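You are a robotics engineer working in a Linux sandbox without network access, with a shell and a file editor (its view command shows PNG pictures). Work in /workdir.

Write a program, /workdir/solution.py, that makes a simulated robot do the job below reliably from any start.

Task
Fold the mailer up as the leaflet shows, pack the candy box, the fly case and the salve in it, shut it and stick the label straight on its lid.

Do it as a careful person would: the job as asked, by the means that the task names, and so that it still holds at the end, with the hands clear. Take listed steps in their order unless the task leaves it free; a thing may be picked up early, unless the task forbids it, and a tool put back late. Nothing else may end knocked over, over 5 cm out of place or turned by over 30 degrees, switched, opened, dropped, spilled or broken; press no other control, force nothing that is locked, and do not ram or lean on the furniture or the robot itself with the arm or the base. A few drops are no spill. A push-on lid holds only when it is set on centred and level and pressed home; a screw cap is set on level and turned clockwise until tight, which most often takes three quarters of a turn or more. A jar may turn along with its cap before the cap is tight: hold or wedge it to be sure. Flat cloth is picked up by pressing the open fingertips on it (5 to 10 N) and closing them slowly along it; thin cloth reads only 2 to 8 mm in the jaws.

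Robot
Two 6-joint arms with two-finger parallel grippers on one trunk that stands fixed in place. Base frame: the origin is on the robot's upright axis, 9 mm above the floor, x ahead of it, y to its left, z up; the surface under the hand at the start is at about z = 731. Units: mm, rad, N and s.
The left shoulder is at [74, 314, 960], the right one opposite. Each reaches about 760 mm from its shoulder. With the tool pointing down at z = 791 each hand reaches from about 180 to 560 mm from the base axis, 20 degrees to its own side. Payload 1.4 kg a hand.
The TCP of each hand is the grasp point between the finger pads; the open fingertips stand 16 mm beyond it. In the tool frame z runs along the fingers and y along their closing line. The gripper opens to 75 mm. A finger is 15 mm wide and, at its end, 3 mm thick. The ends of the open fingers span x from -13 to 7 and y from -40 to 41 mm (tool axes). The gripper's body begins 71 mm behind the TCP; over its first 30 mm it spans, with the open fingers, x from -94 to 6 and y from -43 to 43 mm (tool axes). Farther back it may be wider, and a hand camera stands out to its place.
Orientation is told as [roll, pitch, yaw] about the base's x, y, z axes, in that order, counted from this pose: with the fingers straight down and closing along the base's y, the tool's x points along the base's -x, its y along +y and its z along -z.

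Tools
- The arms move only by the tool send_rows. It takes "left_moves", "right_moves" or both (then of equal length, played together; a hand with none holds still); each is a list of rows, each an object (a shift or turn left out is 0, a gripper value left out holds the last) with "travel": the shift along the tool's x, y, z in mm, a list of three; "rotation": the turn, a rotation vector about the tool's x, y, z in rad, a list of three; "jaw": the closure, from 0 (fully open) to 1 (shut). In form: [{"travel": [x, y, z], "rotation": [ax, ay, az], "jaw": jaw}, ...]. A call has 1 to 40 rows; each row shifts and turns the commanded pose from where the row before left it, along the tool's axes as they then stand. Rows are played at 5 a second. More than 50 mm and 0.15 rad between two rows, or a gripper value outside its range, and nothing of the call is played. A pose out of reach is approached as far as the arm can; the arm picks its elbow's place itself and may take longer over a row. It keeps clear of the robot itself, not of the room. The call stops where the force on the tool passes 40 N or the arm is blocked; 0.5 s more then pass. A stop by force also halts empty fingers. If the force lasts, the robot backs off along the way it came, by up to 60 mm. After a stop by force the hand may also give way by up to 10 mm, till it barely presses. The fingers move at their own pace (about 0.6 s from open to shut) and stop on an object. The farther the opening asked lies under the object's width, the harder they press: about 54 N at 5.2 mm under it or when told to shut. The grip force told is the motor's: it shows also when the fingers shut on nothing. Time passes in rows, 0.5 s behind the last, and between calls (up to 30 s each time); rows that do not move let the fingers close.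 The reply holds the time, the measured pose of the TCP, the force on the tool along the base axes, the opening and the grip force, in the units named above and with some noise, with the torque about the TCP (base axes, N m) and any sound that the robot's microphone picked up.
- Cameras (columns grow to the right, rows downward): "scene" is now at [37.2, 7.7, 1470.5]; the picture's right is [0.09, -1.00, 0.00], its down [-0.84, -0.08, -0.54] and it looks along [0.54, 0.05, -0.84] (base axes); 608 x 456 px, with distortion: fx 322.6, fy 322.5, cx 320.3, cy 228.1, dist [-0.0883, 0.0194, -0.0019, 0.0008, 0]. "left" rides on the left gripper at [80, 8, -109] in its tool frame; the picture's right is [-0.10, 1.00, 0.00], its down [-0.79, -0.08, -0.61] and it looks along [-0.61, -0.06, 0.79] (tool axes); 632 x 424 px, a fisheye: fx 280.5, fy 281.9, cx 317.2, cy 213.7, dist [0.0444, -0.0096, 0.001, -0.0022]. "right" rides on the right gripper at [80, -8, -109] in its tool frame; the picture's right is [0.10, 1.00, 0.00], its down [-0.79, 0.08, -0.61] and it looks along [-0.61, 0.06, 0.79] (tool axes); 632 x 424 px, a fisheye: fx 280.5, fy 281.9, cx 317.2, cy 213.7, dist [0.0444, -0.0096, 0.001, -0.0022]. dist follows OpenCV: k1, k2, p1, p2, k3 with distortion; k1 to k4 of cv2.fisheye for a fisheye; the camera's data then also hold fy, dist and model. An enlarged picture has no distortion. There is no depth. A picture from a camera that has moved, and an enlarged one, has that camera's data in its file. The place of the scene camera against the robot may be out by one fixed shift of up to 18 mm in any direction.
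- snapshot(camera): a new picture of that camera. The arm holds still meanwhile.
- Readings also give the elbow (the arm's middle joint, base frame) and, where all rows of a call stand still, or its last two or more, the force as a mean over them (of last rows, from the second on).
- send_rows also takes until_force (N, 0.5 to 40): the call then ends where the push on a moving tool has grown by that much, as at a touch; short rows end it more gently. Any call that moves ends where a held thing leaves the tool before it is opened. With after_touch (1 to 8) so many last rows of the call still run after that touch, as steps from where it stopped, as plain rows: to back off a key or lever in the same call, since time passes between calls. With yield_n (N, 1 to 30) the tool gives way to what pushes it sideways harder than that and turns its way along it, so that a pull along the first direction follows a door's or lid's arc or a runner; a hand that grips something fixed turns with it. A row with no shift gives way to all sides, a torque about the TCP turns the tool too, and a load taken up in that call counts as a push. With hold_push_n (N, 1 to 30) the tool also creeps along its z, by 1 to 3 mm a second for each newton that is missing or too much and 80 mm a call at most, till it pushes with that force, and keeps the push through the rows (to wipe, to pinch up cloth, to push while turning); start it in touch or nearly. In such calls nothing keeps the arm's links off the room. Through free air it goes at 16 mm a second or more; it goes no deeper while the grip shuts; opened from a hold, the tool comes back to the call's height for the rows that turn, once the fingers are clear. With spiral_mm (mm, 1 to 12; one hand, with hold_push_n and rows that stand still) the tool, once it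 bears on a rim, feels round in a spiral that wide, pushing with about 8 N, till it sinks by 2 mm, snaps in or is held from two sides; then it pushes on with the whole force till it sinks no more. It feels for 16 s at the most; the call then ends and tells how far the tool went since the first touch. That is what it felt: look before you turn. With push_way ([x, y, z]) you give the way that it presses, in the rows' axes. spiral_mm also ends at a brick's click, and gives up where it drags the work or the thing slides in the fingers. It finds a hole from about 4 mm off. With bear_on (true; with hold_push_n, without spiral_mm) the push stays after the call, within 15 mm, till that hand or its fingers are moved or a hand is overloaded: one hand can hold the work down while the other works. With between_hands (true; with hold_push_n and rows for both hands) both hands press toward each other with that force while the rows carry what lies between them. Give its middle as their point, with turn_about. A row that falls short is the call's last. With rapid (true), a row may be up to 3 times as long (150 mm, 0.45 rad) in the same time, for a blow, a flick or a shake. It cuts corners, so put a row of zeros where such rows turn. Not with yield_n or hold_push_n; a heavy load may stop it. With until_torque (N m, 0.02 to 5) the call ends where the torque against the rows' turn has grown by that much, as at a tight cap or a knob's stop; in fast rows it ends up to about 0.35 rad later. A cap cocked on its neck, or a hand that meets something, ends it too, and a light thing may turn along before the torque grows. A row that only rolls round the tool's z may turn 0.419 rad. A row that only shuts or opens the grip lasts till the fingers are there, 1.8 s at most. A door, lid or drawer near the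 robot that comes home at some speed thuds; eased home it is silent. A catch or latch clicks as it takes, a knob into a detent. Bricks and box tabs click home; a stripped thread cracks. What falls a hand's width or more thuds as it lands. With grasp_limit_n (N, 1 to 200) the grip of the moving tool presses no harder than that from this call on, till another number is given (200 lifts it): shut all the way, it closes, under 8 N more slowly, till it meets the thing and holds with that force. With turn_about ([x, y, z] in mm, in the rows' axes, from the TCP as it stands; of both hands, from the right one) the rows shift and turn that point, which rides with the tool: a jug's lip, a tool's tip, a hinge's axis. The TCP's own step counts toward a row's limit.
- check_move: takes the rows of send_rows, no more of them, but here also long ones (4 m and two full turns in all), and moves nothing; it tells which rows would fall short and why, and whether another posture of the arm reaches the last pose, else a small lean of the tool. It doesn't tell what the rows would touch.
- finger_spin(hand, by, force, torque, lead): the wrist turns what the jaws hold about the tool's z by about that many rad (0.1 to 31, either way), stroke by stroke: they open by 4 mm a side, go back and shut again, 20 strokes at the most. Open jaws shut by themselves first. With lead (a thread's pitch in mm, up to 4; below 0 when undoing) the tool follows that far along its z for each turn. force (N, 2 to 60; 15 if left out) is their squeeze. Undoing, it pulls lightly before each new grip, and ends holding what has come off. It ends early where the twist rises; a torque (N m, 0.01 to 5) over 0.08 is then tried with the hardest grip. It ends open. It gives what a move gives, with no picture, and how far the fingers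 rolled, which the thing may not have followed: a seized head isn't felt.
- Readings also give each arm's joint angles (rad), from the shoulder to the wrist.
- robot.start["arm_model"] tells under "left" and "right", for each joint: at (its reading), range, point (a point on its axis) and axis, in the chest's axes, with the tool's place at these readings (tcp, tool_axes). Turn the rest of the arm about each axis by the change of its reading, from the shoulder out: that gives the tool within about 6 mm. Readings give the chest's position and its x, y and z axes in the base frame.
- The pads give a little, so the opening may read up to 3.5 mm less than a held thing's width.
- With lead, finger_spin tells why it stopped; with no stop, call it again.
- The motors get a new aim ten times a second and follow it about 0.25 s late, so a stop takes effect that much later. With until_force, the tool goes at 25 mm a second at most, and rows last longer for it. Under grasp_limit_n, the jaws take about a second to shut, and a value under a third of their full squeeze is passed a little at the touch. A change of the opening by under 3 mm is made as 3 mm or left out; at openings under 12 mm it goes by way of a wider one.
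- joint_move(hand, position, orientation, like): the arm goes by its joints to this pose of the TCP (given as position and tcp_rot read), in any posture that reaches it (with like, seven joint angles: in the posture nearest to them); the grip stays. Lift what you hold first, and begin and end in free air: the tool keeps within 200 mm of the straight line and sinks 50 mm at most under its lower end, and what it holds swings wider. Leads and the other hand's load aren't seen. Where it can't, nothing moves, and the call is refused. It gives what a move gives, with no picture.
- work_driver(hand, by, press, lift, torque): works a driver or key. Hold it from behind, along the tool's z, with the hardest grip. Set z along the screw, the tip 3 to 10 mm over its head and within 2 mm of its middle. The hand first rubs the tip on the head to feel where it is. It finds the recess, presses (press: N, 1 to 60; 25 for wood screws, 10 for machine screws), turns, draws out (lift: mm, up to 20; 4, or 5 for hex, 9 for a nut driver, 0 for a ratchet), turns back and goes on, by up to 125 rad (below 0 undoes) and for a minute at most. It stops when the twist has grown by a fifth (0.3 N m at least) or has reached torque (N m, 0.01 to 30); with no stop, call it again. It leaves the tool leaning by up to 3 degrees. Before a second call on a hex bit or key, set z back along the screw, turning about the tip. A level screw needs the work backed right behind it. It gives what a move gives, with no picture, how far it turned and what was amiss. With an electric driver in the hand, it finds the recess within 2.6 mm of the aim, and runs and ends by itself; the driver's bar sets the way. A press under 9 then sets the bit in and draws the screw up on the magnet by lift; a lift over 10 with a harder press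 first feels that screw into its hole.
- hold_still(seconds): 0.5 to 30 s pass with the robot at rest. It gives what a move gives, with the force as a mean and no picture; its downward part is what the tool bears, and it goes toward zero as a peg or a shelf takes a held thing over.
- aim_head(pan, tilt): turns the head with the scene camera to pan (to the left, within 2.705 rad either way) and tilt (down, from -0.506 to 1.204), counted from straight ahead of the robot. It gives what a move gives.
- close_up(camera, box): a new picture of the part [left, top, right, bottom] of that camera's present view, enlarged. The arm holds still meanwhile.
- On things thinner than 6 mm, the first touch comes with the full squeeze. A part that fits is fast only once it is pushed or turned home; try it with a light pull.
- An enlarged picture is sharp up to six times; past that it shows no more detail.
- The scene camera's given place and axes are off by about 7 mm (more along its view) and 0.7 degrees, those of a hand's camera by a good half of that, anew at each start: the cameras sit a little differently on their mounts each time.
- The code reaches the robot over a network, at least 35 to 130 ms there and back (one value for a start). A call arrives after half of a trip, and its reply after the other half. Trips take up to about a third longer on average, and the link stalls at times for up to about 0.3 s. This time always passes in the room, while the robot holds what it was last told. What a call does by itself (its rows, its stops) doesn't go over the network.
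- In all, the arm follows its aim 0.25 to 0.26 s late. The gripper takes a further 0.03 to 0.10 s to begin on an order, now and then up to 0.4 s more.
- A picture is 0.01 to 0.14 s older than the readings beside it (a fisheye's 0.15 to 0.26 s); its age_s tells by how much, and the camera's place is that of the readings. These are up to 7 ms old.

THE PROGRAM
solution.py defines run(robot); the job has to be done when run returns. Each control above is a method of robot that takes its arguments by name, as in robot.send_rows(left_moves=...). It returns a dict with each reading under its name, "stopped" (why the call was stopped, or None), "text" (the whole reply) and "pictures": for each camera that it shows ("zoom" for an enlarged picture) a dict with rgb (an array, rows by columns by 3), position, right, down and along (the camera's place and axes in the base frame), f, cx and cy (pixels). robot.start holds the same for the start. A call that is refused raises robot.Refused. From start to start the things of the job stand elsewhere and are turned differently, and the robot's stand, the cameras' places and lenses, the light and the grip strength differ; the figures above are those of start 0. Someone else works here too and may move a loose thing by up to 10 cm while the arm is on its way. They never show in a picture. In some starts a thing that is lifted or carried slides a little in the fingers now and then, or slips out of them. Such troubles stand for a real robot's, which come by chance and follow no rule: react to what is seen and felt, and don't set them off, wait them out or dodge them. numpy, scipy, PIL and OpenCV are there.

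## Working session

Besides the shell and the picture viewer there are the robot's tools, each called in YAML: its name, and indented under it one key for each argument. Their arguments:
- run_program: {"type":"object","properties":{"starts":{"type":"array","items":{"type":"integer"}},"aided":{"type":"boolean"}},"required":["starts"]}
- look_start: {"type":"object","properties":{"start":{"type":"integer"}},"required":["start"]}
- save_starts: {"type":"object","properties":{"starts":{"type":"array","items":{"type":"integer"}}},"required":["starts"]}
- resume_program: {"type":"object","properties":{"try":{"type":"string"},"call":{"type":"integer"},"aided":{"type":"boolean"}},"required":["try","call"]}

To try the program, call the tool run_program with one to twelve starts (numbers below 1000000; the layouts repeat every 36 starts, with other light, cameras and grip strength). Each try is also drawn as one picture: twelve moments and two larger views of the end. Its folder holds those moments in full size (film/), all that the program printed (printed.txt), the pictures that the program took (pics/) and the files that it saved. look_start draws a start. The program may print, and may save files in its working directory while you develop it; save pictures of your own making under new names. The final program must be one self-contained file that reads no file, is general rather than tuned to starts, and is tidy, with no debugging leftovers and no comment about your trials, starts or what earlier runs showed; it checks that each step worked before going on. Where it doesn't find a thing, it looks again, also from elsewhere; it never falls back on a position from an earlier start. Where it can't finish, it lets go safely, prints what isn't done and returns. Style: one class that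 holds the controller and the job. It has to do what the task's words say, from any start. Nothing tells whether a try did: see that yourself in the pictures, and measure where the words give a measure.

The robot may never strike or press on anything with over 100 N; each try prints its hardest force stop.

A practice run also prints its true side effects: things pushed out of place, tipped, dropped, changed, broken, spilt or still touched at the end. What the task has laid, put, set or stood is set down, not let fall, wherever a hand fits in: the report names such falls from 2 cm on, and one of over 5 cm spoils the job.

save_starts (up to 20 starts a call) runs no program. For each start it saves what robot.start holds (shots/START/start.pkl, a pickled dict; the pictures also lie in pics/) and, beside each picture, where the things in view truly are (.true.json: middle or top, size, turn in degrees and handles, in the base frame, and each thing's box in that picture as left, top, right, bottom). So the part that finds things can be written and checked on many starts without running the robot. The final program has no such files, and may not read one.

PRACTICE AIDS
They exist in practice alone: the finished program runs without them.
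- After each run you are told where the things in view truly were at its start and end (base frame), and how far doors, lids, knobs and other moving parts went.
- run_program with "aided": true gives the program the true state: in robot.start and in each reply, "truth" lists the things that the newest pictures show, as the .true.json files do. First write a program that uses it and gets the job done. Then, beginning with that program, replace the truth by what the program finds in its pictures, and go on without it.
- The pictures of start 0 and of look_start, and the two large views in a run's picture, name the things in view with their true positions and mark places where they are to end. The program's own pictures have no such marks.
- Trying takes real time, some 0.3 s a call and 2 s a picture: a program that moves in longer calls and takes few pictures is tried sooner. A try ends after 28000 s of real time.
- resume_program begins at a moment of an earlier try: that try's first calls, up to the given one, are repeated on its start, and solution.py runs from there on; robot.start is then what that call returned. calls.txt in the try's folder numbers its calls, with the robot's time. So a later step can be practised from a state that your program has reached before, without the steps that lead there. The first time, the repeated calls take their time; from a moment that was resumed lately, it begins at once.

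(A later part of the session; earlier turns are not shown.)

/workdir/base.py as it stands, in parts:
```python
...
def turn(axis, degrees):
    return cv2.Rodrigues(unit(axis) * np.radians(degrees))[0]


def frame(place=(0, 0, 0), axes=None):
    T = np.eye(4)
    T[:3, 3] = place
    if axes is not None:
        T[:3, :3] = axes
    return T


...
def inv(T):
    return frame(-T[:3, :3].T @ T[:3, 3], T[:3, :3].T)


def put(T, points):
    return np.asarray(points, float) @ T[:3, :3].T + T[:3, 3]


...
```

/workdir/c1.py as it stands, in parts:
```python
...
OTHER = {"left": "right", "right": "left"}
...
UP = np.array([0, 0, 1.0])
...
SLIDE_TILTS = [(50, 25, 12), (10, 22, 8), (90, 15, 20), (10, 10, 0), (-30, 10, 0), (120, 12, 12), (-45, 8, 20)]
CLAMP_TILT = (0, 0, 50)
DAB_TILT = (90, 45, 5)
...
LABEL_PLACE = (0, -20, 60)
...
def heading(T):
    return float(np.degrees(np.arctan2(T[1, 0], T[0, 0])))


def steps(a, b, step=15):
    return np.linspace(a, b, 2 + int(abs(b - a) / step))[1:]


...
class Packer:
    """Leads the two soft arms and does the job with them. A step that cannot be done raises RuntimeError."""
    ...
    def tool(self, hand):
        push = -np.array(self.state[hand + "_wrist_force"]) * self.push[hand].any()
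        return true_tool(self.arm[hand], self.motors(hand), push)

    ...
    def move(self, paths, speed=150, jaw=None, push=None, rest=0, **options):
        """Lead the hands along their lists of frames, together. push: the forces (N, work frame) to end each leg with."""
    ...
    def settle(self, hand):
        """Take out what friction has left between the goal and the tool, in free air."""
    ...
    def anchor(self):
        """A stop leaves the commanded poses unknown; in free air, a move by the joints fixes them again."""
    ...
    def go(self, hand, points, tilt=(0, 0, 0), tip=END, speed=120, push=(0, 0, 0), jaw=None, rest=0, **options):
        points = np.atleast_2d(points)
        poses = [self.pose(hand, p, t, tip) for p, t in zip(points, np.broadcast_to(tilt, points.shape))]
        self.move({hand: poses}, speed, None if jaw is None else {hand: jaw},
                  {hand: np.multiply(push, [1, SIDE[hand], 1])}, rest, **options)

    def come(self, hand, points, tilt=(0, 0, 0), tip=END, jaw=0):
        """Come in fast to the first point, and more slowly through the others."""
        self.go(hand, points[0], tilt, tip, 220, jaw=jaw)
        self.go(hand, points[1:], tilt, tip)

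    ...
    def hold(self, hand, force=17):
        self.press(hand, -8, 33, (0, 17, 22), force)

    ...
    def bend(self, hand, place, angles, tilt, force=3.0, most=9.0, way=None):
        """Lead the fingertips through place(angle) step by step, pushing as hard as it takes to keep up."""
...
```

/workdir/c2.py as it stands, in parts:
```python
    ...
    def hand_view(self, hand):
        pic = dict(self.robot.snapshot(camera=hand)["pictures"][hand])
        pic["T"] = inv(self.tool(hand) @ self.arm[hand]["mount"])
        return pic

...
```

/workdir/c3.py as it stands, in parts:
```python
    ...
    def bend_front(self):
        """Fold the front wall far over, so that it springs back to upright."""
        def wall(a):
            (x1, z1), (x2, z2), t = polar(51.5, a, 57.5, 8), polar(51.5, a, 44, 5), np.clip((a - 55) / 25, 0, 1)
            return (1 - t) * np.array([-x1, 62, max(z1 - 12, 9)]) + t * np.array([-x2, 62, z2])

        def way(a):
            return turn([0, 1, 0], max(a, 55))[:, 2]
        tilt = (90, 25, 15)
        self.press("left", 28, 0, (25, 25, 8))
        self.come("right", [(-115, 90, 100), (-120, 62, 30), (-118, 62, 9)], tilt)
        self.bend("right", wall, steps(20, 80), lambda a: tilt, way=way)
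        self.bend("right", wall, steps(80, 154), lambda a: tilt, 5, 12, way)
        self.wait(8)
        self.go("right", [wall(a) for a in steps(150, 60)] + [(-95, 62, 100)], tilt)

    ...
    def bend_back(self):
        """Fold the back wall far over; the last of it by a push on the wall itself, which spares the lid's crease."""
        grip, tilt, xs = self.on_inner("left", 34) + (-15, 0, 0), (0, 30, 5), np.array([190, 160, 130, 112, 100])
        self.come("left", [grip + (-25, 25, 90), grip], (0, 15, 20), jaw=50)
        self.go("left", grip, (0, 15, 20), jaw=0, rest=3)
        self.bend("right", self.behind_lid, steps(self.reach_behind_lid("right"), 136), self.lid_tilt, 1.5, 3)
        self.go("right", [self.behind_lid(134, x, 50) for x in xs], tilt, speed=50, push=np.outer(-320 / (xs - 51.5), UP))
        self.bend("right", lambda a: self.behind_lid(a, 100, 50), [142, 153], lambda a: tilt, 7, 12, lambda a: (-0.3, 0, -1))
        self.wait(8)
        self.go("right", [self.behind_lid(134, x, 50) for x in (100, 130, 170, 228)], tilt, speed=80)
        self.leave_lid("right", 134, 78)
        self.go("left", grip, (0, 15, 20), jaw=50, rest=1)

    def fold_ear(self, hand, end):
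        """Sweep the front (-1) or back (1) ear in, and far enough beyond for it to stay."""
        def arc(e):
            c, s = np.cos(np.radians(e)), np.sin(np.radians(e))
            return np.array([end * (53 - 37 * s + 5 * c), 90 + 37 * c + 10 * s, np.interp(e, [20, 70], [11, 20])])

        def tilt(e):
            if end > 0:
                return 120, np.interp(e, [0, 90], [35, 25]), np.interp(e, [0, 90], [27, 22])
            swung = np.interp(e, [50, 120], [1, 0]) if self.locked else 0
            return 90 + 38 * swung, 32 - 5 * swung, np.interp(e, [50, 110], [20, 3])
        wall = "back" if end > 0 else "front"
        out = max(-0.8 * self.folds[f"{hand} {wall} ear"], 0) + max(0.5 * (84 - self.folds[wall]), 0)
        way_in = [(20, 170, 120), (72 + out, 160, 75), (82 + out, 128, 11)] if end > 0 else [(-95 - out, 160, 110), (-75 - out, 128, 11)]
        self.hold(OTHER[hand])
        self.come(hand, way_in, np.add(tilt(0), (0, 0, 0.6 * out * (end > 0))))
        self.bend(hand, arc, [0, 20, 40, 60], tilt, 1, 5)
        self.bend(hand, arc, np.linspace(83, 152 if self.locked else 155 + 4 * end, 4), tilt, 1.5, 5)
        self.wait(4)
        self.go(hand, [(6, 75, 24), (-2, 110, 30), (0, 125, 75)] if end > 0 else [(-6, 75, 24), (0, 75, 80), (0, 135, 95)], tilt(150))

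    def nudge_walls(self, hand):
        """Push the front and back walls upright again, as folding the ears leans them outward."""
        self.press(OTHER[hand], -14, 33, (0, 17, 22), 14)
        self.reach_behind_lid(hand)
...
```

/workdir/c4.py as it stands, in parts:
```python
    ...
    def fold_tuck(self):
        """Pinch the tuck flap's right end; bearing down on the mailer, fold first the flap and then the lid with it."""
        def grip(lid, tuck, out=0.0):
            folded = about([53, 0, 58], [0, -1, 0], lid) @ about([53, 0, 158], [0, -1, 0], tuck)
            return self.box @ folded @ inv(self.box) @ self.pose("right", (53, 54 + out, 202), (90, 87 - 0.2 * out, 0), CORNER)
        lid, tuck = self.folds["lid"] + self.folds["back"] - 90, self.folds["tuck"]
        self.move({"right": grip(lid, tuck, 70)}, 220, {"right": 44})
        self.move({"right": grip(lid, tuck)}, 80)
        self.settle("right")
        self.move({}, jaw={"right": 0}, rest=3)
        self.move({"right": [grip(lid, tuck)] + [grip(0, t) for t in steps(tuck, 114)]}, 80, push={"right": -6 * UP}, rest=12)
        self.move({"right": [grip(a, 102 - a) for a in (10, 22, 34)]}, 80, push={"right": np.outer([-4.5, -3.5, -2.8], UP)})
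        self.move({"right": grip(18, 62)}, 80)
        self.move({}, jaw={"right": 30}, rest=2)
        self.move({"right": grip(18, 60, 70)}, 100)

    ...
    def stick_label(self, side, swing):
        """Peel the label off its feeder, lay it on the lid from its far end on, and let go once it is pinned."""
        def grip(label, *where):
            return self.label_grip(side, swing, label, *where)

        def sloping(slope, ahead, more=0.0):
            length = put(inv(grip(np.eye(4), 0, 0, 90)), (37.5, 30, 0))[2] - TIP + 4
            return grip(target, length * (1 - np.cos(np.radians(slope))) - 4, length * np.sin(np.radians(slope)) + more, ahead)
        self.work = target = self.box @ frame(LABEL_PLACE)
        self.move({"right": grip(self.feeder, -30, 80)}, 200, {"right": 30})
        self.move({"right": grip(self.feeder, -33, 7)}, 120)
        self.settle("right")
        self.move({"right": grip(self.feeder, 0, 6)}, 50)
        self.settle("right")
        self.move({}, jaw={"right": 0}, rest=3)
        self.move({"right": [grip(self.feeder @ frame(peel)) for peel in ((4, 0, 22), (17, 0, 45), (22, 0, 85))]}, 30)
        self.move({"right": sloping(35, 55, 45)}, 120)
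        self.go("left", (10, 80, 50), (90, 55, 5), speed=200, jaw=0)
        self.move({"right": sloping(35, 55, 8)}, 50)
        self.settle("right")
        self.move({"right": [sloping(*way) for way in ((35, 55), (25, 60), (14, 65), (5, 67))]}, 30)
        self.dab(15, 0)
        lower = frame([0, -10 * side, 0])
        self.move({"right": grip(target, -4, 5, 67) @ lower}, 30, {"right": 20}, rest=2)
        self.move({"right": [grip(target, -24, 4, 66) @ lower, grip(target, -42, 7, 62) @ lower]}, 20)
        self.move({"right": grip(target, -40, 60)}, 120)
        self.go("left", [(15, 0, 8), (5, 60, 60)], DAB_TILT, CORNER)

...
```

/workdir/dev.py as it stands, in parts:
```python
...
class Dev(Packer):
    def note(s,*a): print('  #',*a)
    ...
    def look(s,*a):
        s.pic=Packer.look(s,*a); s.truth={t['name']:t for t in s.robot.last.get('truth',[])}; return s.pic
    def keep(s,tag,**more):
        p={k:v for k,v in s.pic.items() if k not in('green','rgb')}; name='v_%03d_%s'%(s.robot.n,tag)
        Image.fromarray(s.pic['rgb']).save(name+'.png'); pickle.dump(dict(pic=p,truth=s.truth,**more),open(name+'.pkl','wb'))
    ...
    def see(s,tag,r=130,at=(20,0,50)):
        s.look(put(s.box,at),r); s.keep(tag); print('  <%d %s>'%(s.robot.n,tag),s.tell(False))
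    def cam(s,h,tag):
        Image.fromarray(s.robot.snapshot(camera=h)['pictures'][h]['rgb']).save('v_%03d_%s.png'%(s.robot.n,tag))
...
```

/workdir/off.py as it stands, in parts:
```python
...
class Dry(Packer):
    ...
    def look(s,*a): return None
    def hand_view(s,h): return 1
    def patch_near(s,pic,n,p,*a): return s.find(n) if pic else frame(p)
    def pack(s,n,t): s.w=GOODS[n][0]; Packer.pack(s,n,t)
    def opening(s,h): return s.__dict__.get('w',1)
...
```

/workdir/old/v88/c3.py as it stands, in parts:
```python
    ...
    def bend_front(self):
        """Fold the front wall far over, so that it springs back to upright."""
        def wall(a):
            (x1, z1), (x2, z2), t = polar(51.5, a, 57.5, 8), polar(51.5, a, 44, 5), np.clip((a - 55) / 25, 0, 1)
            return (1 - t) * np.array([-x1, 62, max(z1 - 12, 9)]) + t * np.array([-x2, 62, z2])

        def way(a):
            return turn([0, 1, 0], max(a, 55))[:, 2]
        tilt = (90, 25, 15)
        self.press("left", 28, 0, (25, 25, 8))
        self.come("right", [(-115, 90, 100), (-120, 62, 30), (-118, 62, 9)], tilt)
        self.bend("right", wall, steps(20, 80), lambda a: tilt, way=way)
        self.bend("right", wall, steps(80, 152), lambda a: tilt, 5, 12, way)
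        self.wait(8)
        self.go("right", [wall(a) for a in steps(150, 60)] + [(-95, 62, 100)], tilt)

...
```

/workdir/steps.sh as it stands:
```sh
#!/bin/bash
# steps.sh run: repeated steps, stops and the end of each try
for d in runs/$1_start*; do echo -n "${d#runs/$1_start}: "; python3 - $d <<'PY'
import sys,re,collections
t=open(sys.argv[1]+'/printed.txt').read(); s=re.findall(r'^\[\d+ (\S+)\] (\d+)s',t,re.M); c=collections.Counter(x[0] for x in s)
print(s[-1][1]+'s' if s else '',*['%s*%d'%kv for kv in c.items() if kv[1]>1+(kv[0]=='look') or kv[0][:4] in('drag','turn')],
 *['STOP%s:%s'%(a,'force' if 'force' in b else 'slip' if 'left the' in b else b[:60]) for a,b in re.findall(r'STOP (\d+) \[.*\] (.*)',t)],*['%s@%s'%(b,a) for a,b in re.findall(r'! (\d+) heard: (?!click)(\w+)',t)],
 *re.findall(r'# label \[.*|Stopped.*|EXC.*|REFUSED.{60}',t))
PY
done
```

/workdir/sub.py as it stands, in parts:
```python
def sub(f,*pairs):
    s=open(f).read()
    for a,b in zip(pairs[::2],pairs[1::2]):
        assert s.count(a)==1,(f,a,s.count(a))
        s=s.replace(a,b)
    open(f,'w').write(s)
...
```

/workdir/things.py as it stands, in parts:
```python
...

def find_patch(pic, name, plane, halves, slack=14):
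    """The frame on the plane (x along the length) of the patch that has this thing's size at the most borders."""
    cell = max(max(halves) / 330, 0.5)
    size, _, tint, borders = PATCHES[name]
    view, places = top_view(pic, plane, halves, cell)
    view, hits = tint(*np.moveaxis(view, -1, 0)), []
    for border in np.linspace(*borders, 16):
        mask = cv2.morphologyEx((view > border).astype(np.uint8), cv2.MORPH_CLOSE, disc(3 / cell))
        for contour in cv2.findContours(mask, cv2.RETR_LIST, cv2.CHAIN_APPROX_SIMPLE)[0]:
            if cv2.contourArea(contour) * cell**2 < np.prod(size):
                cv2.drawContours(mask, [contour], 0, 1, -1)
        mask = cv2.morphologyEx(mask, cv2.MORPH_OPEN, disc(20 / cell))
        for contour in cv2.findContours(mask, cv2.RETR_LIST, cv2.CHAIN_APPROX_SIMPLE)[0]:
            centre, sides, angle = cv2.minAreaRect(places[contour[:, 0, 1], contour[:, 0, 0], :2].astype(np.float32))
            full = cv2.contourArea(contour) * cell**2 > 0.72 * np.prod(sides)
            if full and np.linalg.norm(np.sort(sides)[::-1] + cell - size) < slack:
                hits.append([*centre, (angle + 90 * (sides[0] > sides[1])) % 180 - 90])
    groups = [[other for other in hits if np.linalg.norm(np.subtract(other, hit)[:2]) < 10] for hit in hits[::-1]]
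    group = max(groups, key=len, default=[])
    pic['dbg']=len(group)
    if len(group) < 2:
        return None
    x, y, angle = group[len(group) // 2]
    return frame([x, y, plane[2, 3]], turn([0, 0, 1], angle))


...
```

```bash
cd /workdir && mkdir -p old/v90 && cp c?.py things.py old/v90/ && cat sub.py mk.py && cat > /tmp/p.py <<'EOF'
from sub import *
sub('c3.py','steps(80, 154)','steps(80, 152)','[142, 153]','[142, 150]','tries=3','tries=5',
'''        wall = "back" if end > 0 else "front"
        out = max(-0.8 * self.folds[f"{hand} {wall} ear"], 0) + max(0.5 * (84 - self.folds[wall]), 0)
        way_in = [(20, 170, 120), (72 + out, 160, 75), (82 + out, 128, 11)] if end > 0 else [(-95 - out, 160, 110), (-75 - out, 128, 11)]
        self.hold(OTHER[hand])
''','''        wall = "back" if end > 0 else "front"
        ear, sag = self.folds[f"{hand} {wall} ear"], max(0.5 * (84 - self.folds[wall]), 0)
        self.hold(OTHER[hand])
        if end > 0 and ear < -20:
            # An ear that points backward hides behind the wing, and is first fetched out from the side.
            behind = np.array([69 + sag - 46 * np.sin(np.radians(ear)), arc(ear)[1] + 2, 30])
            self.come(hand, behind + [(-10, 80, 80), (0, 35, 30), (0, 0, 0)], FETCH_TILT)
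            self.bend(hand, lambda e: arc(e) + 19 * UP, steps(ear, 28), lambda e: FETCH_TILT, 1, 4)
            self.go(hand, (40, 170, 100), FETCH_TILT)
            ear = -8
        out = max(-0.8 * ear, 0) + sag
        way_in = [(20, 170, 120), (72 + out, 160, 75), (82 + out, 128, 11)] if end > 0 else [(-95 - out, 160, 110), (-75 - out, 128, 11)]
''')
sub('c1.py','CLAMP_TILT = ','FETCH_TILT = (45, 50, 18)\nCLAMP_TILT = ')
sub('things.py','''halves, slack=14):
    """The frame on the plane (x along the length) of the patch that has this thing's size at the most borders."""''',
'''halves, slack=14, by_size=False):
    """The frame on the plane (x along the length) of the patch that has this thing's size at the most borders.

    With by_size, the patch's size tells its distance, and the frame may lie off the plane."""''',
'% 180 - 90])','% 180 - 90, (sum(sides) + 2 * cell) / sum(size)])',
"    pic['dbg']=len(group)\n",'',
'''    x, y, angle = group[len(group) // 2]
    return frame([x, y, plane[2, 3]], turn([0, 0, 1], angle))''','''    x, y, angle, scale = group[len(group) // 2]
    eye = inv(pic["T"])[:3, 3]
    return frame(eye + ([x, y, plane[2, 3]] - eye) / (scale if by_size else 1), turn([0, 0, 1], angle))''')
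sub('c4.py','''        self.work = target = self.box @ frame(LABEL_PLACE)
        self.move({"right": grip(self.feeder, -30, 80)}, 200, {"right": 30})
        self.move({"right": grip(self.feeder, -33, 7)}, 120)
        self.settle("right")
        self.move({"right": grip(self.feeder, 0, 6)}, 50)
        self.settle("right")
        self.move({}, jaw={"right": 0}, rest=3)
        self.move({"right": [grip(self.feeder @ frame(peel)) for peel in ((4, 0, 22), (17, 0, 45), (22, 0, 85))]}, 30)
''','''        # A label that is pinched at a slant turns a little as the jaws tilt it.
        self.work = target = self.box @ frame(LABEL_PLACE, turn(UP, -5.5 * np.sin(np.radians(2 * swing))))
        self.move({"right": grip(self.feeder, -30, 70)}, 200, {"right": 30}, rest=1)
        label = find_patch(self.hand_view("right"), "label", frame(self.feeder[:3, 3]), (85, 85), by_size=True)
        self.note('hand sees label', None if label is None else (put(inv(self.feeder), label[:3, 3]), round(heading(inv(self.feeder) @ label), 1)))
        label = self.feeder if label is None else frame(label[:3, 3], self.feeder[:3, :3])
        self.move({"right": grip(label, -33, 7)}, 120)
        self.settle("right")
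        self.hand_view("right")  # DEV
        self.move({"right": grip(label, 0, 6)}, 50)
        self.settle("right")
        self.hand_view("right")  # DEV
        with suppress(RuntimeError):
            self.move({}, jaw={"right": 0}, rest=3)
        self.move({"right": [grip(label @ frame(peel)) for peel in ((0, 0, 6), (4, 0, 22), (17, 0, 45), (22, 0, 85))]}, 30, {"right": 0})
        self.anchor()
''','''        self.settle("right")
        self.move({"right": [sloping(*way)''','''        self.settle("right")
        self.see("hover", 80, LABEL_PLACE)  # DEV
        self.move({"right": [sloping(*way)''')
sub('dev.py','''    def cam(s,h,tag):''','''    def hand_view(s,h):
        s.pic=Packer.hand_view(s,h); s.keep('hand_'+h[0],tool=s.tool(h),feeder=s.feeder,box=s.box); return s.pic
    def cam(s,h,tag):''','s.look(put(s.box,at),r); s.keep(tag)','s.look(put(s.box,at),r); s.keep(tag,box=s.box,work=s.work,tool=s.tool("right"))')
EOF
PYTHONPATH=. python3 /tmp/p.py && python3 mk.py
```

```text
def sub(f,*pairs):
    s=open(f).read()
    for a,b in zip(pairs[::2],pairs[1::2]):
        assert s.count(a)==1,(f,a,s.count(a))
        s=s.replace(a,b)
    open(f,'w').write(s)
def method(f,name,text):
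    import re
    s=open(f).read()
    m=re.search(r'^( *)def %s\(.*?(?=\n\n+\1\S|\n\n\n|\n*\Z)'%name,s,re.S|re.M)
    open(f,'w').write(s[:m.start()]+text.strip('\n')+s[m.end():])
import sys,base64,glob,pickle,os,zlib
# mk.py [exp.py] [run call] | mk.py final
FILES='base card vis track things c1 c2 c3 c4'.split()
src=''.join(open(f+'.py').read()+('' if f[0]=='c' and f!='card' else '\n\n') for f in FILES)
st=[]
if sys.argv[1:]==['final']: open('solution.py','w').write(src); sys.exit()
for r,c in zip(sys.argv[2::2],sys.argv[3::2]):
    f=glob.glob('runs/%s/%03d_*.state'%(r,int(c)))[0]
    st+=[base64.b64encode(zlib.compress(open(f,'rb').read())).decode()]; print('resume',f)
open('solution.py','w').write(src+open('dev.py').read()+(open(sys.argv[1]).read() if len(sys.argv)>1 else '')+f'\nSTATE={st!r}\n')
compile(open('solution.py').read(),'s','exec')
```

run_program:
  starts: [1,9,16,17,19,21,22,25,27,30,10,23]
  aided: true

```text
start 1: the program ran to its end; ended at 1561 s after 925 calls; force stops 0; side effects: none; picture: runs/091_start1/film.png
truly, at the start (base frame, mm): mailer middle [334.0, -14.0, 750.0], turned -82.0 degrees; candy box middle [303.0, 291.0, 757.0], turned 119.0 degrees; mailer inside top [338.0, -13.0, 752.0], turned -82.0 degrees; fly case middle [405.0, 400.0, 757.0], turned 48.0 degrees; salve middle [405.0, 266.0, 757.0], turned -130.0 degrees; label middle [383.0, -327.0, 824.0], turned -67.0 degrees; mailer front wall middle [255.0, -25.0, 750.0], turned to 0.0 degrees (shut 90.0, open 0.0); mailer left inner wall middle [307.0, 170.0, 750.0], turned to -0.0 degrees (shut 90.0, open 0.0); mailer right front ear middle [272.0, -137.0, 750.0], turned to -0.0 degrees (shut 90.0, open 0.0); mailer left wall top middle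 [312.0, 139.0, 750.0], turned to -0.0 degrees (shut 90.0, open 0.0); mailer right outer wall middle [352.0, -135.0, 750.0], turned to -0.0 degrees (shut 90.0, open 0.0); mailer left outer wall middle [317.0, 107.0, 750.0], turned to -0.0 degrees (shut 90.0, open 0.0); mailer right wall top middle [356.0, -167.0, 750.0], turned to -0.0 degrees (shut 90.0, open 0.0); mailer left front ear middle [240.0, 86.0, 750.0], turned to -0.0 degrees (shut 90.0, open 0.0); mailer left back ear middle [396.0, 109.0, 750.0], turned to 0.0 degrees (shut 90.0, open 0.0); mailer back wall middle [414.0, -2.0, 750.0], turned to -0.0 degrees (shut 90.0, open 0.0)
truly, at the end (base frame, mm): mailer middle [443.0, 38.0, 750.0], turned -90.0 degrees; fly case middle [448.0, 40.0, 777.0], turned -90.0 degrees; label middle [452.0, 16.0, 808.0], turned -89.0 degrees; label feeder middle [425.0, -310.0, 786.0], turned -67.0 degrees; mailer leaflet middle [575.0, 409.0, 882.0], turned -84.0 degrees; mailer left wall top middle [443.0, 128.0, 809.0], turned to 82.6 degrees (shut 90.0, open 0.0); mailer left front ear middle [414.0, 128.0, 778.0], turned to 89.4 degrees (shut 90.0, open 0.0); mailer left outer wall middle [443.0, 131.0, 780.0], turned to 89.6 degrees (shut 90.0, open 0.0); mailer left inner wall middle [443.0, 124.0, 781.0], turned to 96.6 degrees (shut 90.0, open 0.0); mailer left lid wing middle [444.0, 118.0, 785.0], turned to 94.0 degrees (shut 90.0, open 0.0); mailer right wall top middle [443.0, -52.0, 809.0], turned to 87.2 degrees (shut 90.0, open 0.0); mailer right front ear middle [414.0, -52.0, 778.0], turned to 89.4 degrees (shut 90.0, open 0.0); mailer front wall middle [391.0, 38.0, 779.0], turned to 89.3 degrees (shut 90.0, open 0.0); mailer tuck flap middle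 [394.0, 38.0, 778.0], turned to 88.1 degrees (shut 90.0, open 0.0)
truly, parts that move: mailer front wall turns from 90 (shut) to 0 (open) degrees: 0 at the start, 0 to 147.4 on the way, 89.3 at the end; mailer left inner wall turns from 90 (shut) to 0 (open) degrees: -0 at the start, -6.9 to 127.8 on the way, 96.6 at the end; mailer right front ear turns from 90 (shut) to 0 (open) degrees: -0 at the start, -29.7 to 163.2 on the way, 89.4 at the end; mailer left wall top turns from 90 (shut) to 0 (open) degrees: -0 at the start, -0 to 94.9 on the way, 82.6 at the end; mailer right outer wall turns from 90 (shut) to 0 (open) degrees: -0 at the start, -0 to 90.6 on the way, 89.5 at the end; mailer left outer wall turns from 90 (shut) to 0 (open) degrees: -0 at the start, -0 to 90.5 on the way, 89.6 at the end; mailer right wall top turns from 90 (shut) to 0 (open) degrees: -0 at the start, -0 to 93.5 on the way, 87.2 at the end; mailer left front ear turns from 90 (shut) to 0 (open) degrees: -0 at the start, -29.7 to 154.9 on the way, 89.4 at the end

start 9: the program ran to its end; ended at 1017 s after 586 calls; force stops 0; side effects: fly case was let fall 4 cm into its place; picture: runs/091_start9/film.png
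truly, at the start (base frame, mm): mailer middle [466.0, -45.0, 741.0], turned -86.0 degrees; candy box middle [498.0, 421.0, 748.0], turned 57.0 degrees; mailer inside top [470.0, -44.0, 742.0], turned -86.0 degrees; fly case middle [532.0, 279.0, 748.0], turned 175.0 degrees; salve middle [419.0, 302.0, 748.0], turned 92.0 degrees; label middle [478.0, -323.0, 814.0], turned -120.0 degrees; mailer left inner wall middle [454.0, 141.0, 741.0], turned to -0.0 degrees (shut 90.0, open 0.0); mailer left front ear middle [380.0, 62.0, 741.0], turned to -0.0 degrees (shut 90.0, open 0.0); mailer left wall top middle [456.0, 110.0, 741.0], turned to -0.0 degrees (shut 90.0, open 0.0); mailer left outer wall middle [458.0, 78.0, 741.0], turned to -0.0 degrees (shut 90.0, open 0.0); label feeder middle [517.0, -345.0, 777.0], turned -120.0 degrees; mailer left back ear middle [538.0, 73.0, 741.0], turned to 0.0 degrees (shut 90.0, open 0.0); mailer front wall middle [386.0, -50.0, 741.0], turned to 0.0 degrees (shut 90.0, open 0.0); mailer right inner wall middle [479.0, -230.0, 741.0], turned to -0.0 degrees (shut 90.0, open 0.0); mailer right front ear middle [395.0, -162.0, 741.0], turned to -0.0 degrees (shut 90.0, open 0.0); mailer left lid wing middle [619.0, 69.0, 741.0], turned to 0.0 degrees (shut 90.0, open 0.0)
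truly, at the end (base frame, mm): mailer middle [420.0, -130.0, 741.0], turned -60.0 degrees; candy box middle [449.0, -151.0, 751.0], turned -62.0 degrees; mailer inside top [423.0, -128.0, 742.0], turned -60.0 degrees; fly case middle [440.0, 38.0, 748.0], turned 76.0 degrees; salve middle [416.0, -82.0, 751.0], turned 69.0 degrees; label middle [478.0, -323.0, 814.0], turned -120.0 degrees; mailer right wall top middle [465.0, -208.0, 799.0], turned to 88.3 degrees (shut 90.0, open 0.0); mailer front wall middle [375.0, -156.0, 769.0], turned to 89.5 degrees (shut 90.0, open 0.0); label feeder middle [517.0, -345.0, 777.0], turned -120.0 degrees; mailer right outer wall middle [466.0, -211.0, 770.0], turned to 89.5 degrees (shut 90.0, open 0.0); mailer right inner wall middle [463.0, -205.0, 771.0], turned to 91.0 degrees (shut 90.0, open 0.0); mailer right lid wing middle [517.0, -193.0, 849.0], turned to -1.3 degrees (shut 90.0, open 0.0); mailer tuck flap middle [465.0, -104.0, 924.0], turned to 0.3 degrees (shut 90.0, open 0.0); mailer right back ear middle [490.0, -193.0, 768.0], turned to 89.4 degrees (shut 90.0, open 0.0); mailer lid middle [465.0, -104.0, 849.0], turned to -0.6 degrees (shut 90.0, open 0.0); mailer left wall top middle [375.0, -52.0, 799.0], turned to 85.8 degrees (shut 90.0, open 0.0)
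truly, parts that move: mailer left inner wall turns from 90 (shut) to 0 (open) degrees: -0 at the start, -0 to 129.8 on the way, 93.5 at the end; mailer left front ear turns from 90 (shut) to 0 (open) degrees: -0 at the start, -46.3 to 154.6 on the way, 89.4 at the end; mailer left wall top turns from 90 (shut) to 0 (open) degrees: -0 at the start, -0 to 95.1 on the way, 85.8 at the end; mailer left outer wall turns from 90 (shut) to 0 (open) degrees: -0 at the start, -0 to 90.5 on the way, 89.5 at the end; mailer left back ear turns from 90 (shut) to 0 (open) degrees: 0 at the start, -16.4 to 155.1 on the way, 89.4 at the end; mailer front wall turns from 90 (shut) to 0 (open) degrees: 0 at the start, 0 to 151.5 on the way, 89.5 at the end; mailer right inner wall turns from 90 (shut) to 0 (open) degrees: -0 at the start, -0 to 125.6 on the way, 91 at the end; mailer right front ear turns from 90 (shut) to 0 (open) degrees: -0 at the start, -46.3 to 159.4 on the way, 89.4 at the end

start 16: the program ran to its end; ended at 1301 s after 814 calls; force stops 0; side effects: none; picture: runs/091_start16/film.png
truly, at the start (base frame, mm): mailer middle [433.0, -141.0, 733.0], turned -69.0 degrees; candy box middle [424.0, 178.0, 740.0], turned 118.0 degrees; mailer inside top [437.0, -139.0, 734.0], turned -69.0 degrees; fly case middle [552.0, 206.0, 740.0], turned 54.0 degrees; salve middle [535.0, 342.0, 740.0], turned 81.0 degrees; label middle [438.0, -424.0, 806.0], turned -90.0 degrees; mailer front wall middle [358.0, -169.0, 733.0], turned to 0.0 degrees (shut 90.0, open 0.0); mailer left front ear middle [319.0, -64.0, 733.0], turned to -0.0 degrees (shut 90.0, open 0.0); mailer left outer wall middle [390.0, -26.0, 733.0], turned to -0.0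 degrees (shut 90.0, open 0.0); mailer left wall top middle [378.0, 4.0, 733.0], turned to -0.0 degrees (shut 90.0, open 0.0); mailer right front ear middle [399.0, -274.0, 733.0], turned to -0.0 degrees (shut 90.0, open 0.0); mailer left inner wall middle [367.0, 33.0, 733.0], turned to -0.0 degrees (shut 90.0, open 0.0); mailer left back ear middle [467.0, -8.0, 733.0], turned to 0.0 degrees (shut 90.0, open 0.0); mailer back wall middle [508.0, -112.0, 733.0], turned to -0.0 degrees (shut 90.0, open 0.0); mailer right outer wall middle [476.0, -255.0, 733.0], turned to -0.0 degrees (shut 90.0, open 0.0); mailer right wall top middle [488.0, -286.0, 733.0], turned to -0.0 degrees (shut 90.0, open 0.0)
truly, at the end (base frame, mm): mailer middle [457.0, 26.0, 733.0], turned -88.0 degrees; candy box middle [470.0, 0.0, 743.0], turned 94.0 degrees; fly case middle [459.0, 26.0, 760.0], turned -86.0 degrees; salve middle [464.0, 70.0, 743.0], turned 38.0 degrees; label middle [464.0, 5.0, 790.0], turned -88.0 degrees; label feeder middle [483.0, -424.0, 769.0], turned -90.0 degrees; mailer left wall top middle [454.0, 117.0, 791.0], turned to 85.0 degrees (shut 90.0, open 0.0); mailer left front ear middle [425.0, 115.0, 761.0], turned to 89.4 degrees (shut 90.0, open 0.0); mailer left outer wall middle [454.0, 120.0, 762.0], turned to 89.5 degrees (shut 90.0, open 0.0); mailer left inner wall middle [454.0, 113.0, 763.0], turned to 94.3 degrees (shut 90.0, open 0.0); mailer left lid wing middle [456.0, 106.0, 767.0], turned to 95.7 degrees (shut 90.0, open 0.0)
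truly, parts that move: mailer front wall turns from 90 (shut) to 0 (open) degrees: 0 at the start, 0 to 149.4 on the way, 89.3 at the end; mailer left front ear turns from 90 (shut) to 0 (open) degrees: -0 at the start, -38.4 to 155.9 on the way, 89.4 at the end; mailer left outer wall turns from 90 (shut) to 0 (open) degrees: -0 at the start, -0 to 90.5 on the way, 89.5 at the end; mailer left wall top turns from 90 (shut) to 0 (open) degrees: -0 at the start, -0 to 97.7 on the way, 85 at the end; mailer right front ear turns from 90 (shut) to 0 (open) degrees: -0 at the start, -38.4 to 163.5 on the way, 89.4 at the end; mailer left inner wall turns from 90 (shut) to 0 (open) degrees: -0 at the start, -0.4 to 129.2 on the way, 94.3 at the end; mailer left back ear turns from 90 (shut) to 0 (open) degrees: 0 at the start, -21.4 to 157.4 on the way, 89.5 at the end; mailer back wall turns from 90 (shut) to 0 (open) degrees: -0 at the start, -2.1 to 149.9 on the way, 91.2 at the end

start 17: the program ran to its end; ended at 1368 s after 815 calls; force stops 0; side effects: none; picture: runs/091_start17/film.png
truly, at the start (base frame, mm): mailer middle [477.0, -100.0, 741.0], turned -93.0 degrees; candy box middle [456.0, 235.0, 748.0], turned -80.0 degrees; mailer inside top [481.0, -100.0, 743.0], turned -93.0 degrees; fly case middle [526.0, 382.0, 748.0], turned -32.0 degrees; salve middle [362.0, 114.0, 748.0], turned 2.0 degrees; label middle [469.0, -368.0, 815.0], turned -125.0 degrees; mailer front wall middle [397.0, -96.0, 741.0], turned to 0.0 degrees (shut 90.0, open 0.0); mailer right front ear middle [392.0, -208.0, 741.0], turned to -0.0 degrees (shut 90.0, open 0.0); mailer left front ear middle [404.0, 16.0, 741.0], turned to -0.0 degrees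 (shut 90.0, open 0.0); mailer right outer wall middle [471.0, -222.0, 741.0], turned to -0.0 degrees (shut 90.0, open 0.0); mailer right wall top middle [469.0, -254.0, 741.0], turned to -0.0 degrees (shut 90.0, open 0.0); mailer left inner wall middle [486.0, 86.0, 741.0], turned to -0.0 degrees (shut 90.0, open 0.0); mailer right inner wall middle [467.0, -286.0, 741.0], turned to -0.0 degrees (shut 90.0, open 0.0); mailer left wall top middle [485.0, 55.0, 741.0], turned to -0.0 degrees (shut 90.0, open 0.0); mailer left outer wall middle [483.0, 23.0, 741.0], turned to -0.0 degrees (shut 90.0, open 0.0); mailer back wall middle [557.0, -104.0, 741.0], turned to -0.0 degrees (shut 90.0, open 0.0)
truly, at the end (base frame, mm): mailer middle [443.0, 45.0, 741.0], turned -93.0 degrees; candy box middle [452.0, 20.0, 751.0], turned -93.0 degrees; fly case middle [448.0, 50.0, 768.0], turned -89.0 degrees; label middle [449.0, 25.0, 799.0], turned -93.0 degrees; label feeder middle [506.0, -394.0, 777.0], turned -125.0 degrees; mailer left wall top middle [447.0, 135.0, 800.0], turned to 83.7 degrees (shut 90.0, open 0.0); mailer left front ear middle [418.0, 137.0, 769.0], turned to 89.4 degrees (shut 90.0, open 0.0); mailer left outer wall middle [447.0, 139.0, 771.0], turned to 89.5 degrees (shut 90.0, open 0.0); mailer left inner wall middle [447.0, 132.0, 772.0], turned to 95.6 degrees (shut 90.0, open 0.0); mailer left lid wing middle [448.0, 126.0, 776.0], turned to 94.4 degrees (shut 90.0, open 0.0)
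truly, parts that move: mailer front wall turns from 90 (shut) to 0 (open) degrees: 0 at the start, 0 to 149.8 on the way, 89.3 at the end; mailer right front ear turns from 90 (shut) to 0 (open) degrees: -0 at the start, -39.9 to 160.5 on the way, 89.4 at the end; mailer left front ear turns from 90 (shut) to 0 (open) degrees: -0 at the start, -39.9 to 155.9 on the way, 89.4 at the end; mailer right outer wall turns from 90 (shut) to 0 (open) degrees: -0 at the start, -0 to 90.5 on the way, 89.5 at the end; mailer right wall top turns from 90 (shut) to 0 (open) degrees: -0 at the start, -0 to 94.2 on the way, 86 at the end; mailer left inner wall turns from 90 (shut) to 0 (open) degrees: -0 at the start, -0 to 135.1 on the way, 95.6 at the end; mailer right inner wall turns from 90 (shut) to 0 (open) degrees: -0 at the start, -0 to 124.6 on the way, 93.3 at the end; mailer left wall top turns from 90 (shut) to 0 (open) degrees: -0 at the start, -0 to 94.3 on the way, 83.7 at the end

start 19: the program ran to its end; ended at 971 s after 574 calls; force stops 0; side effects: gift mailer left roll is still touched; picture: runs/091_start19/film.png
truly, at the start (base frame, mm): mailer middle [394.0, -104.0, 740.0], turned -121.0 degrees; candy box middle [559.0, 244.0, 747.0], turned -108.0 degrees; mailer inside top [398.0, -106.0, 741.0], turned -121.0 degrees; fly case middle [441.0, 296.0, 747.0], turned 109.0 degrees; salve middle [482.0, 156.0, 747.0], turned -123.0 degrees; label middle [467.0, -404.0, 814.0], turned -126.0 degrees; mailer right front ear middle [268.0, -159.0, 740.0], turned to -0.0 degrees (shut 90.0, open 0.0); mailer front wall middle [326.0, -62.0, 740.0], turned to 0.0 degrees (shut 90.0, open 0.0); mailer right outer wall middle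 [331.0, -209.0, 740.0], turned to -0.0 degrees (shut 90.0, open 0.0); mailer right wall top middle [314.0, -236.0, 740.0], turned to -0.0 degrees (shut 90.0, open 0.0); mailer right inner wall middle [297.0, -263.0, 740.0], turned to -0.0 degrees (shut 90.0, open 0.0); mailer left front ear middle [385.0, 33.0, 740.0], turned to -0.0 degrees (shut 90.0, open 0.0); mailer right back ear middle [403.0, -241.0, 740.0], turned to 0.0 degrees (shut 90.0, open 0.0); mailer back wall middle [463.0, -146.0, 740.0], turned to -0.0 degrees (shut 90.0, open 0.0); mailer left outer wall middle [458.0, 1.0, 740.0], turned to -0.0 degrees (shut 90.0, open 0.0); mailer left wall top middle [475.0, 28.0, 740.0], turned to -0.0 degrees (shut 90.0, open 0.0)
truly, at the end (base frame, mm): mailer middle [248.0, -225.0, 741.0], turned -56.0 degrees; candy box middle [348.0, -117.0, 747.0], turned 125.0 degrees; mailer inside top [251.0, -222.0, 743.0], turned -56.0 degrees; fly case middle [438.0, 298.0, 747.0], turned 108.0 degrees; salve middle [504.0, 356.0, 747.0], turned -123.0 degrees; label middle [467.0, -404.0, 814.0], turned -126.0 degrees; mailer right lid wing middle [341.0, -282.0, 855.0], turned to -1.4 degrees (shut 90.0, open 0.0); mailer tuck flap middle [277.0, -197.0, 926.0], turned to 0.0 degrees (shut 90.0, open 0.0); mailer right wall top middle [295.0, -299.0, 803.0], turned to 89.4 degrees (shut 90.0, open 0.0); mailer right front ear middle [272.0, -316.0, 771.0], turned to 89.4 degrees (shut 90.0, open 0.0); mailer right outer wall middle [298.0, -302.0, 774.0], turned to 89.5 degrees (shut 90.0, open 0.0); mailer right inner wall middle [294.0, -296.0, 774.0], turned to 89.8 degrees (shut 90.0, open 0.0); mailer lid middle [283.0, -196.0, 851.0], turned to 1.2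 degrees (shut 90.0, open 0.0); mailer right back ear middle [320.0, -283.0, 773.0], turned to 89.4 degrees (shut 90.0, open 0.0); mailer front wall middle [204.0, -253.0, 768.0], turned to 89.5 degrees (shut 90.0, open 0.0); mailer back wall middle [289.0, -196.0, 772.0], turned to 90.6 degrees (shut 90.0, open 0.0)
truly, parts that move: mailer right front ear turns from 90 (shut) to 0 (open) degrees: -0 at the start, -30.6 to 164.3 on the way, 89.4 at the end; mailer front wall turns from 90 (shut) to 0 (open) degrees: 0 at the start, 0 to 147.6 on the way, 89.5 at the end; mailer right outer wall turns from 90 (shut) to 0 (open) degrees: -0 at the start, -0 to 90.5 on the way, 89.5 at the end; mailer right wall top turns from 90 (shut) to 0 (open) degrees: -0 at the start, -0 to 94.3 on the way, 89.4 at the end; mailer right inner wall turns from 90 (shut) to 0 (open) degrees: -0 at the start, -0 to 127.5 on the way, 89.8 at the end; mailer left front ear turns from 90 (shut) to 0 (open) degrees: -0 at the start, -30.6 to 151.7 on the way, 89.4 at the end; mailer right back ear turns from 90 (shut) to 0 (open) degrees: 0 at the start, -38.4 to 157.4 on the way, 89.4 at the end; mailer back wall turns from 90 (shut) to 0 (open) degrees: -0 at the start, -2.2 to 150.9 on the way, 90.6 at the end

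start 21: the program ran to its end; ended at 1240 s after 763 calls; force stops 1, the hardest at 40 N; side effects: none; picture: runs/091_start21/film.png
truly, at the start (base frame, mm): mailer middle [489.0, -39.0, 737.0], turned -84.0 degrees; candy box middle [390.0, 359.0, 744.0], turned 100.0 degrees; mailer inside top [493.0, -39.0, 739.0], turned -84.0 degrees; fly case middle [488.0, 316.0, 744.0], turned 59.0 degrees; salve middle [400.0, 233.0, 744.0], turned 55.0 degrees; label middle [658.0, -233.0, 811.0], turned -116.0 degrees; mailer left inner wall middle [469.0, 146.0, 737.0], turned to -0.0 degrees (shut 90.0, open 0.0); mailer left front ear middle [398.0, 64.0, 737.0], turned to -0.0 degrees (shut 90.0, open 0.0); mailer left wall top middle [472.0, 115.0, 737.0], turned to -0.0 degrees (shut 90.0, open 0.0); mailer left outer wall middle [476.0, 83.0, 737.0], turned to -0.0 degrees (shut 90.0, open 0.0); mailer left back ear middle [556.0, 81.0, 737.0], turned to 0.0 degrees (shut 90.0, open 0.0); mailer right front ear middle [423.0, -160.0, 737.0], turned to -0.0 degrees (shut 90.0, open 0.0); mailer front wall middle [410.0, -48.0, 737.0], turned to 0.0 degrees (shut 90.0, open 0.0); mailer right inner wall middle [510.0, -224.0, 737.0], turned to -0.0 degrees (shut 90.0, open 0.0); mailer right wall top middle [507.0, -193.0, 737.0], turned to -0.0 degrees (shut 90.0, open 0.0); mailer leaflet middle [692.0, 343.0, 868.0], turned -88.0 degrees
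truly, at the end (base frame, mm): mailer middle [453.0, 41.0, 737.0], turned -96.0 degrees; fly case middle [455.0, 46.0, 764.0], turned 85.0 degrees; label middle [461.0, 20.0, 795.0], turned -95.0 degrees; mailer left wall top middle [461.0, 131.0, 796.0], turned to 84.4 degrees (shut 90.0, open 0.0); mailer left front ear middle [432.0, 133.0, 765.0], turned to 89.4 degrees (shut 90.0, open 0.0); mailer left outer wall middle [462.0, 134.0, 766.0], turned to 89.5 degrees (shut 90.0, open 0.0); mailer left inner wall middle [461.0, 127.0, 768.0], turned to 94.8 degrees (shut 90.0, open 0.0); mailer left lid wing middle [461.0, 120.0, 772.0], turned to 96.4 degrees (shut 90.0, open 0.0)
truly, parts that move: mailer left inner wall turns from 90 (shut) to 0 (open) degrees: -0 at the start, -0 to 122.5 on the way, 94.8 at the end; mailer left front ear turns from 90 (shut) to 0 (open) degrees: -0 at the start, -33.6 to 154.7 on the way, 89.4 at the end; mailer left wall top turns from 90 (shut) to 0 (open) degrees: -0 at the start, -0 to 94.2 on the way, 84.4 at the end; mailer left outer wall turns from 90 (shut) to 0 (open) degrees: -0 at the start, -0 to 90.5 on the way, 89.5 at the end; mailer left back ear turns from 90 (shut) to 0 (open) degrees: 0 at the start, -15.6 to 153.1 on the way, 89.5 at the end; mailer right front ear turns from 90 (shut) to 0 (open) degrees: -0 at the start, -33.6 to 164.5 on the way, 89.4 at the end; mailer front wall turns from 90 (shut) to 0 (open) degrees: 0 at the start, 0 to 148.3 on the way, 89.3 at the end; mailer right inner wall turns from 90 (shut) to 0 (open) degrees: -0 at the start, -0 to 129.7 on the way, 91.7 at the end

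start 22: the program ran to its end; ended at 776 s after 492 calls; force stops 1, the hardest at 40 N; side effects: none; picture: runs/091_start22/film.png
truly, at the start (base frame, mm): mailer middle [411.0, 75.0, 751.0], turned 114.0 degrees; candy box middle [479.0, 310.0, 758.0], turned 88.0 degrees; mailer inside top [408.0, 73.0, 752.0], turned 114.0 degrees; fly case middle [453.0, 425.0, 758.0], turned -22.0 degrees; salve middle [304.0, 334.0, 758.0], turned 101.0 degrees; label middle [275.0, -318.0, 824.0], turned -79.0 degrees; label feeder middle [319.0, -309.0, 787.0], turned -79.0 degrees; mailer right inner wall middle [337.0, 245.0, 751.0], turned to -0.0 degrees (shut 90.0, open 0.0); mailer right wall top middle [349.0, 217.0, 751.0], turned to -0.0 degrees (shut 90.0, open 0.0); mailer right outer wall middle [362.0, 187.0, 751.0], turned to -0.0 degrees (shut 90.0, open 0.0); mailer right back ear middle [294.0, 146.0, 751.0], turned to 0.0 degrees (shut 90.0, open 0.0); mailer right front ear middle [439.0, 209.0, 751.0], turned to -0.0 degrees (shut 90.0, open 0.0); mailer right lid wing middle [224.0, 105.0, 751.0], turned to 0.0 degrees (shut 90.0, open 0.0); mailer back wall middle [337.0, 42.0, 751.0], turned to -0.0 degrees (shut 90.0, open 0.0); mailer front wall middle [485.0, 107.0, 751.0], turned to 0.0 degrees (shut 90.0, open 0.0); mailer lid middle [265.0, 11.0, 751.0], turned to -0.0 degrees (shut 90.0, open 0.0)
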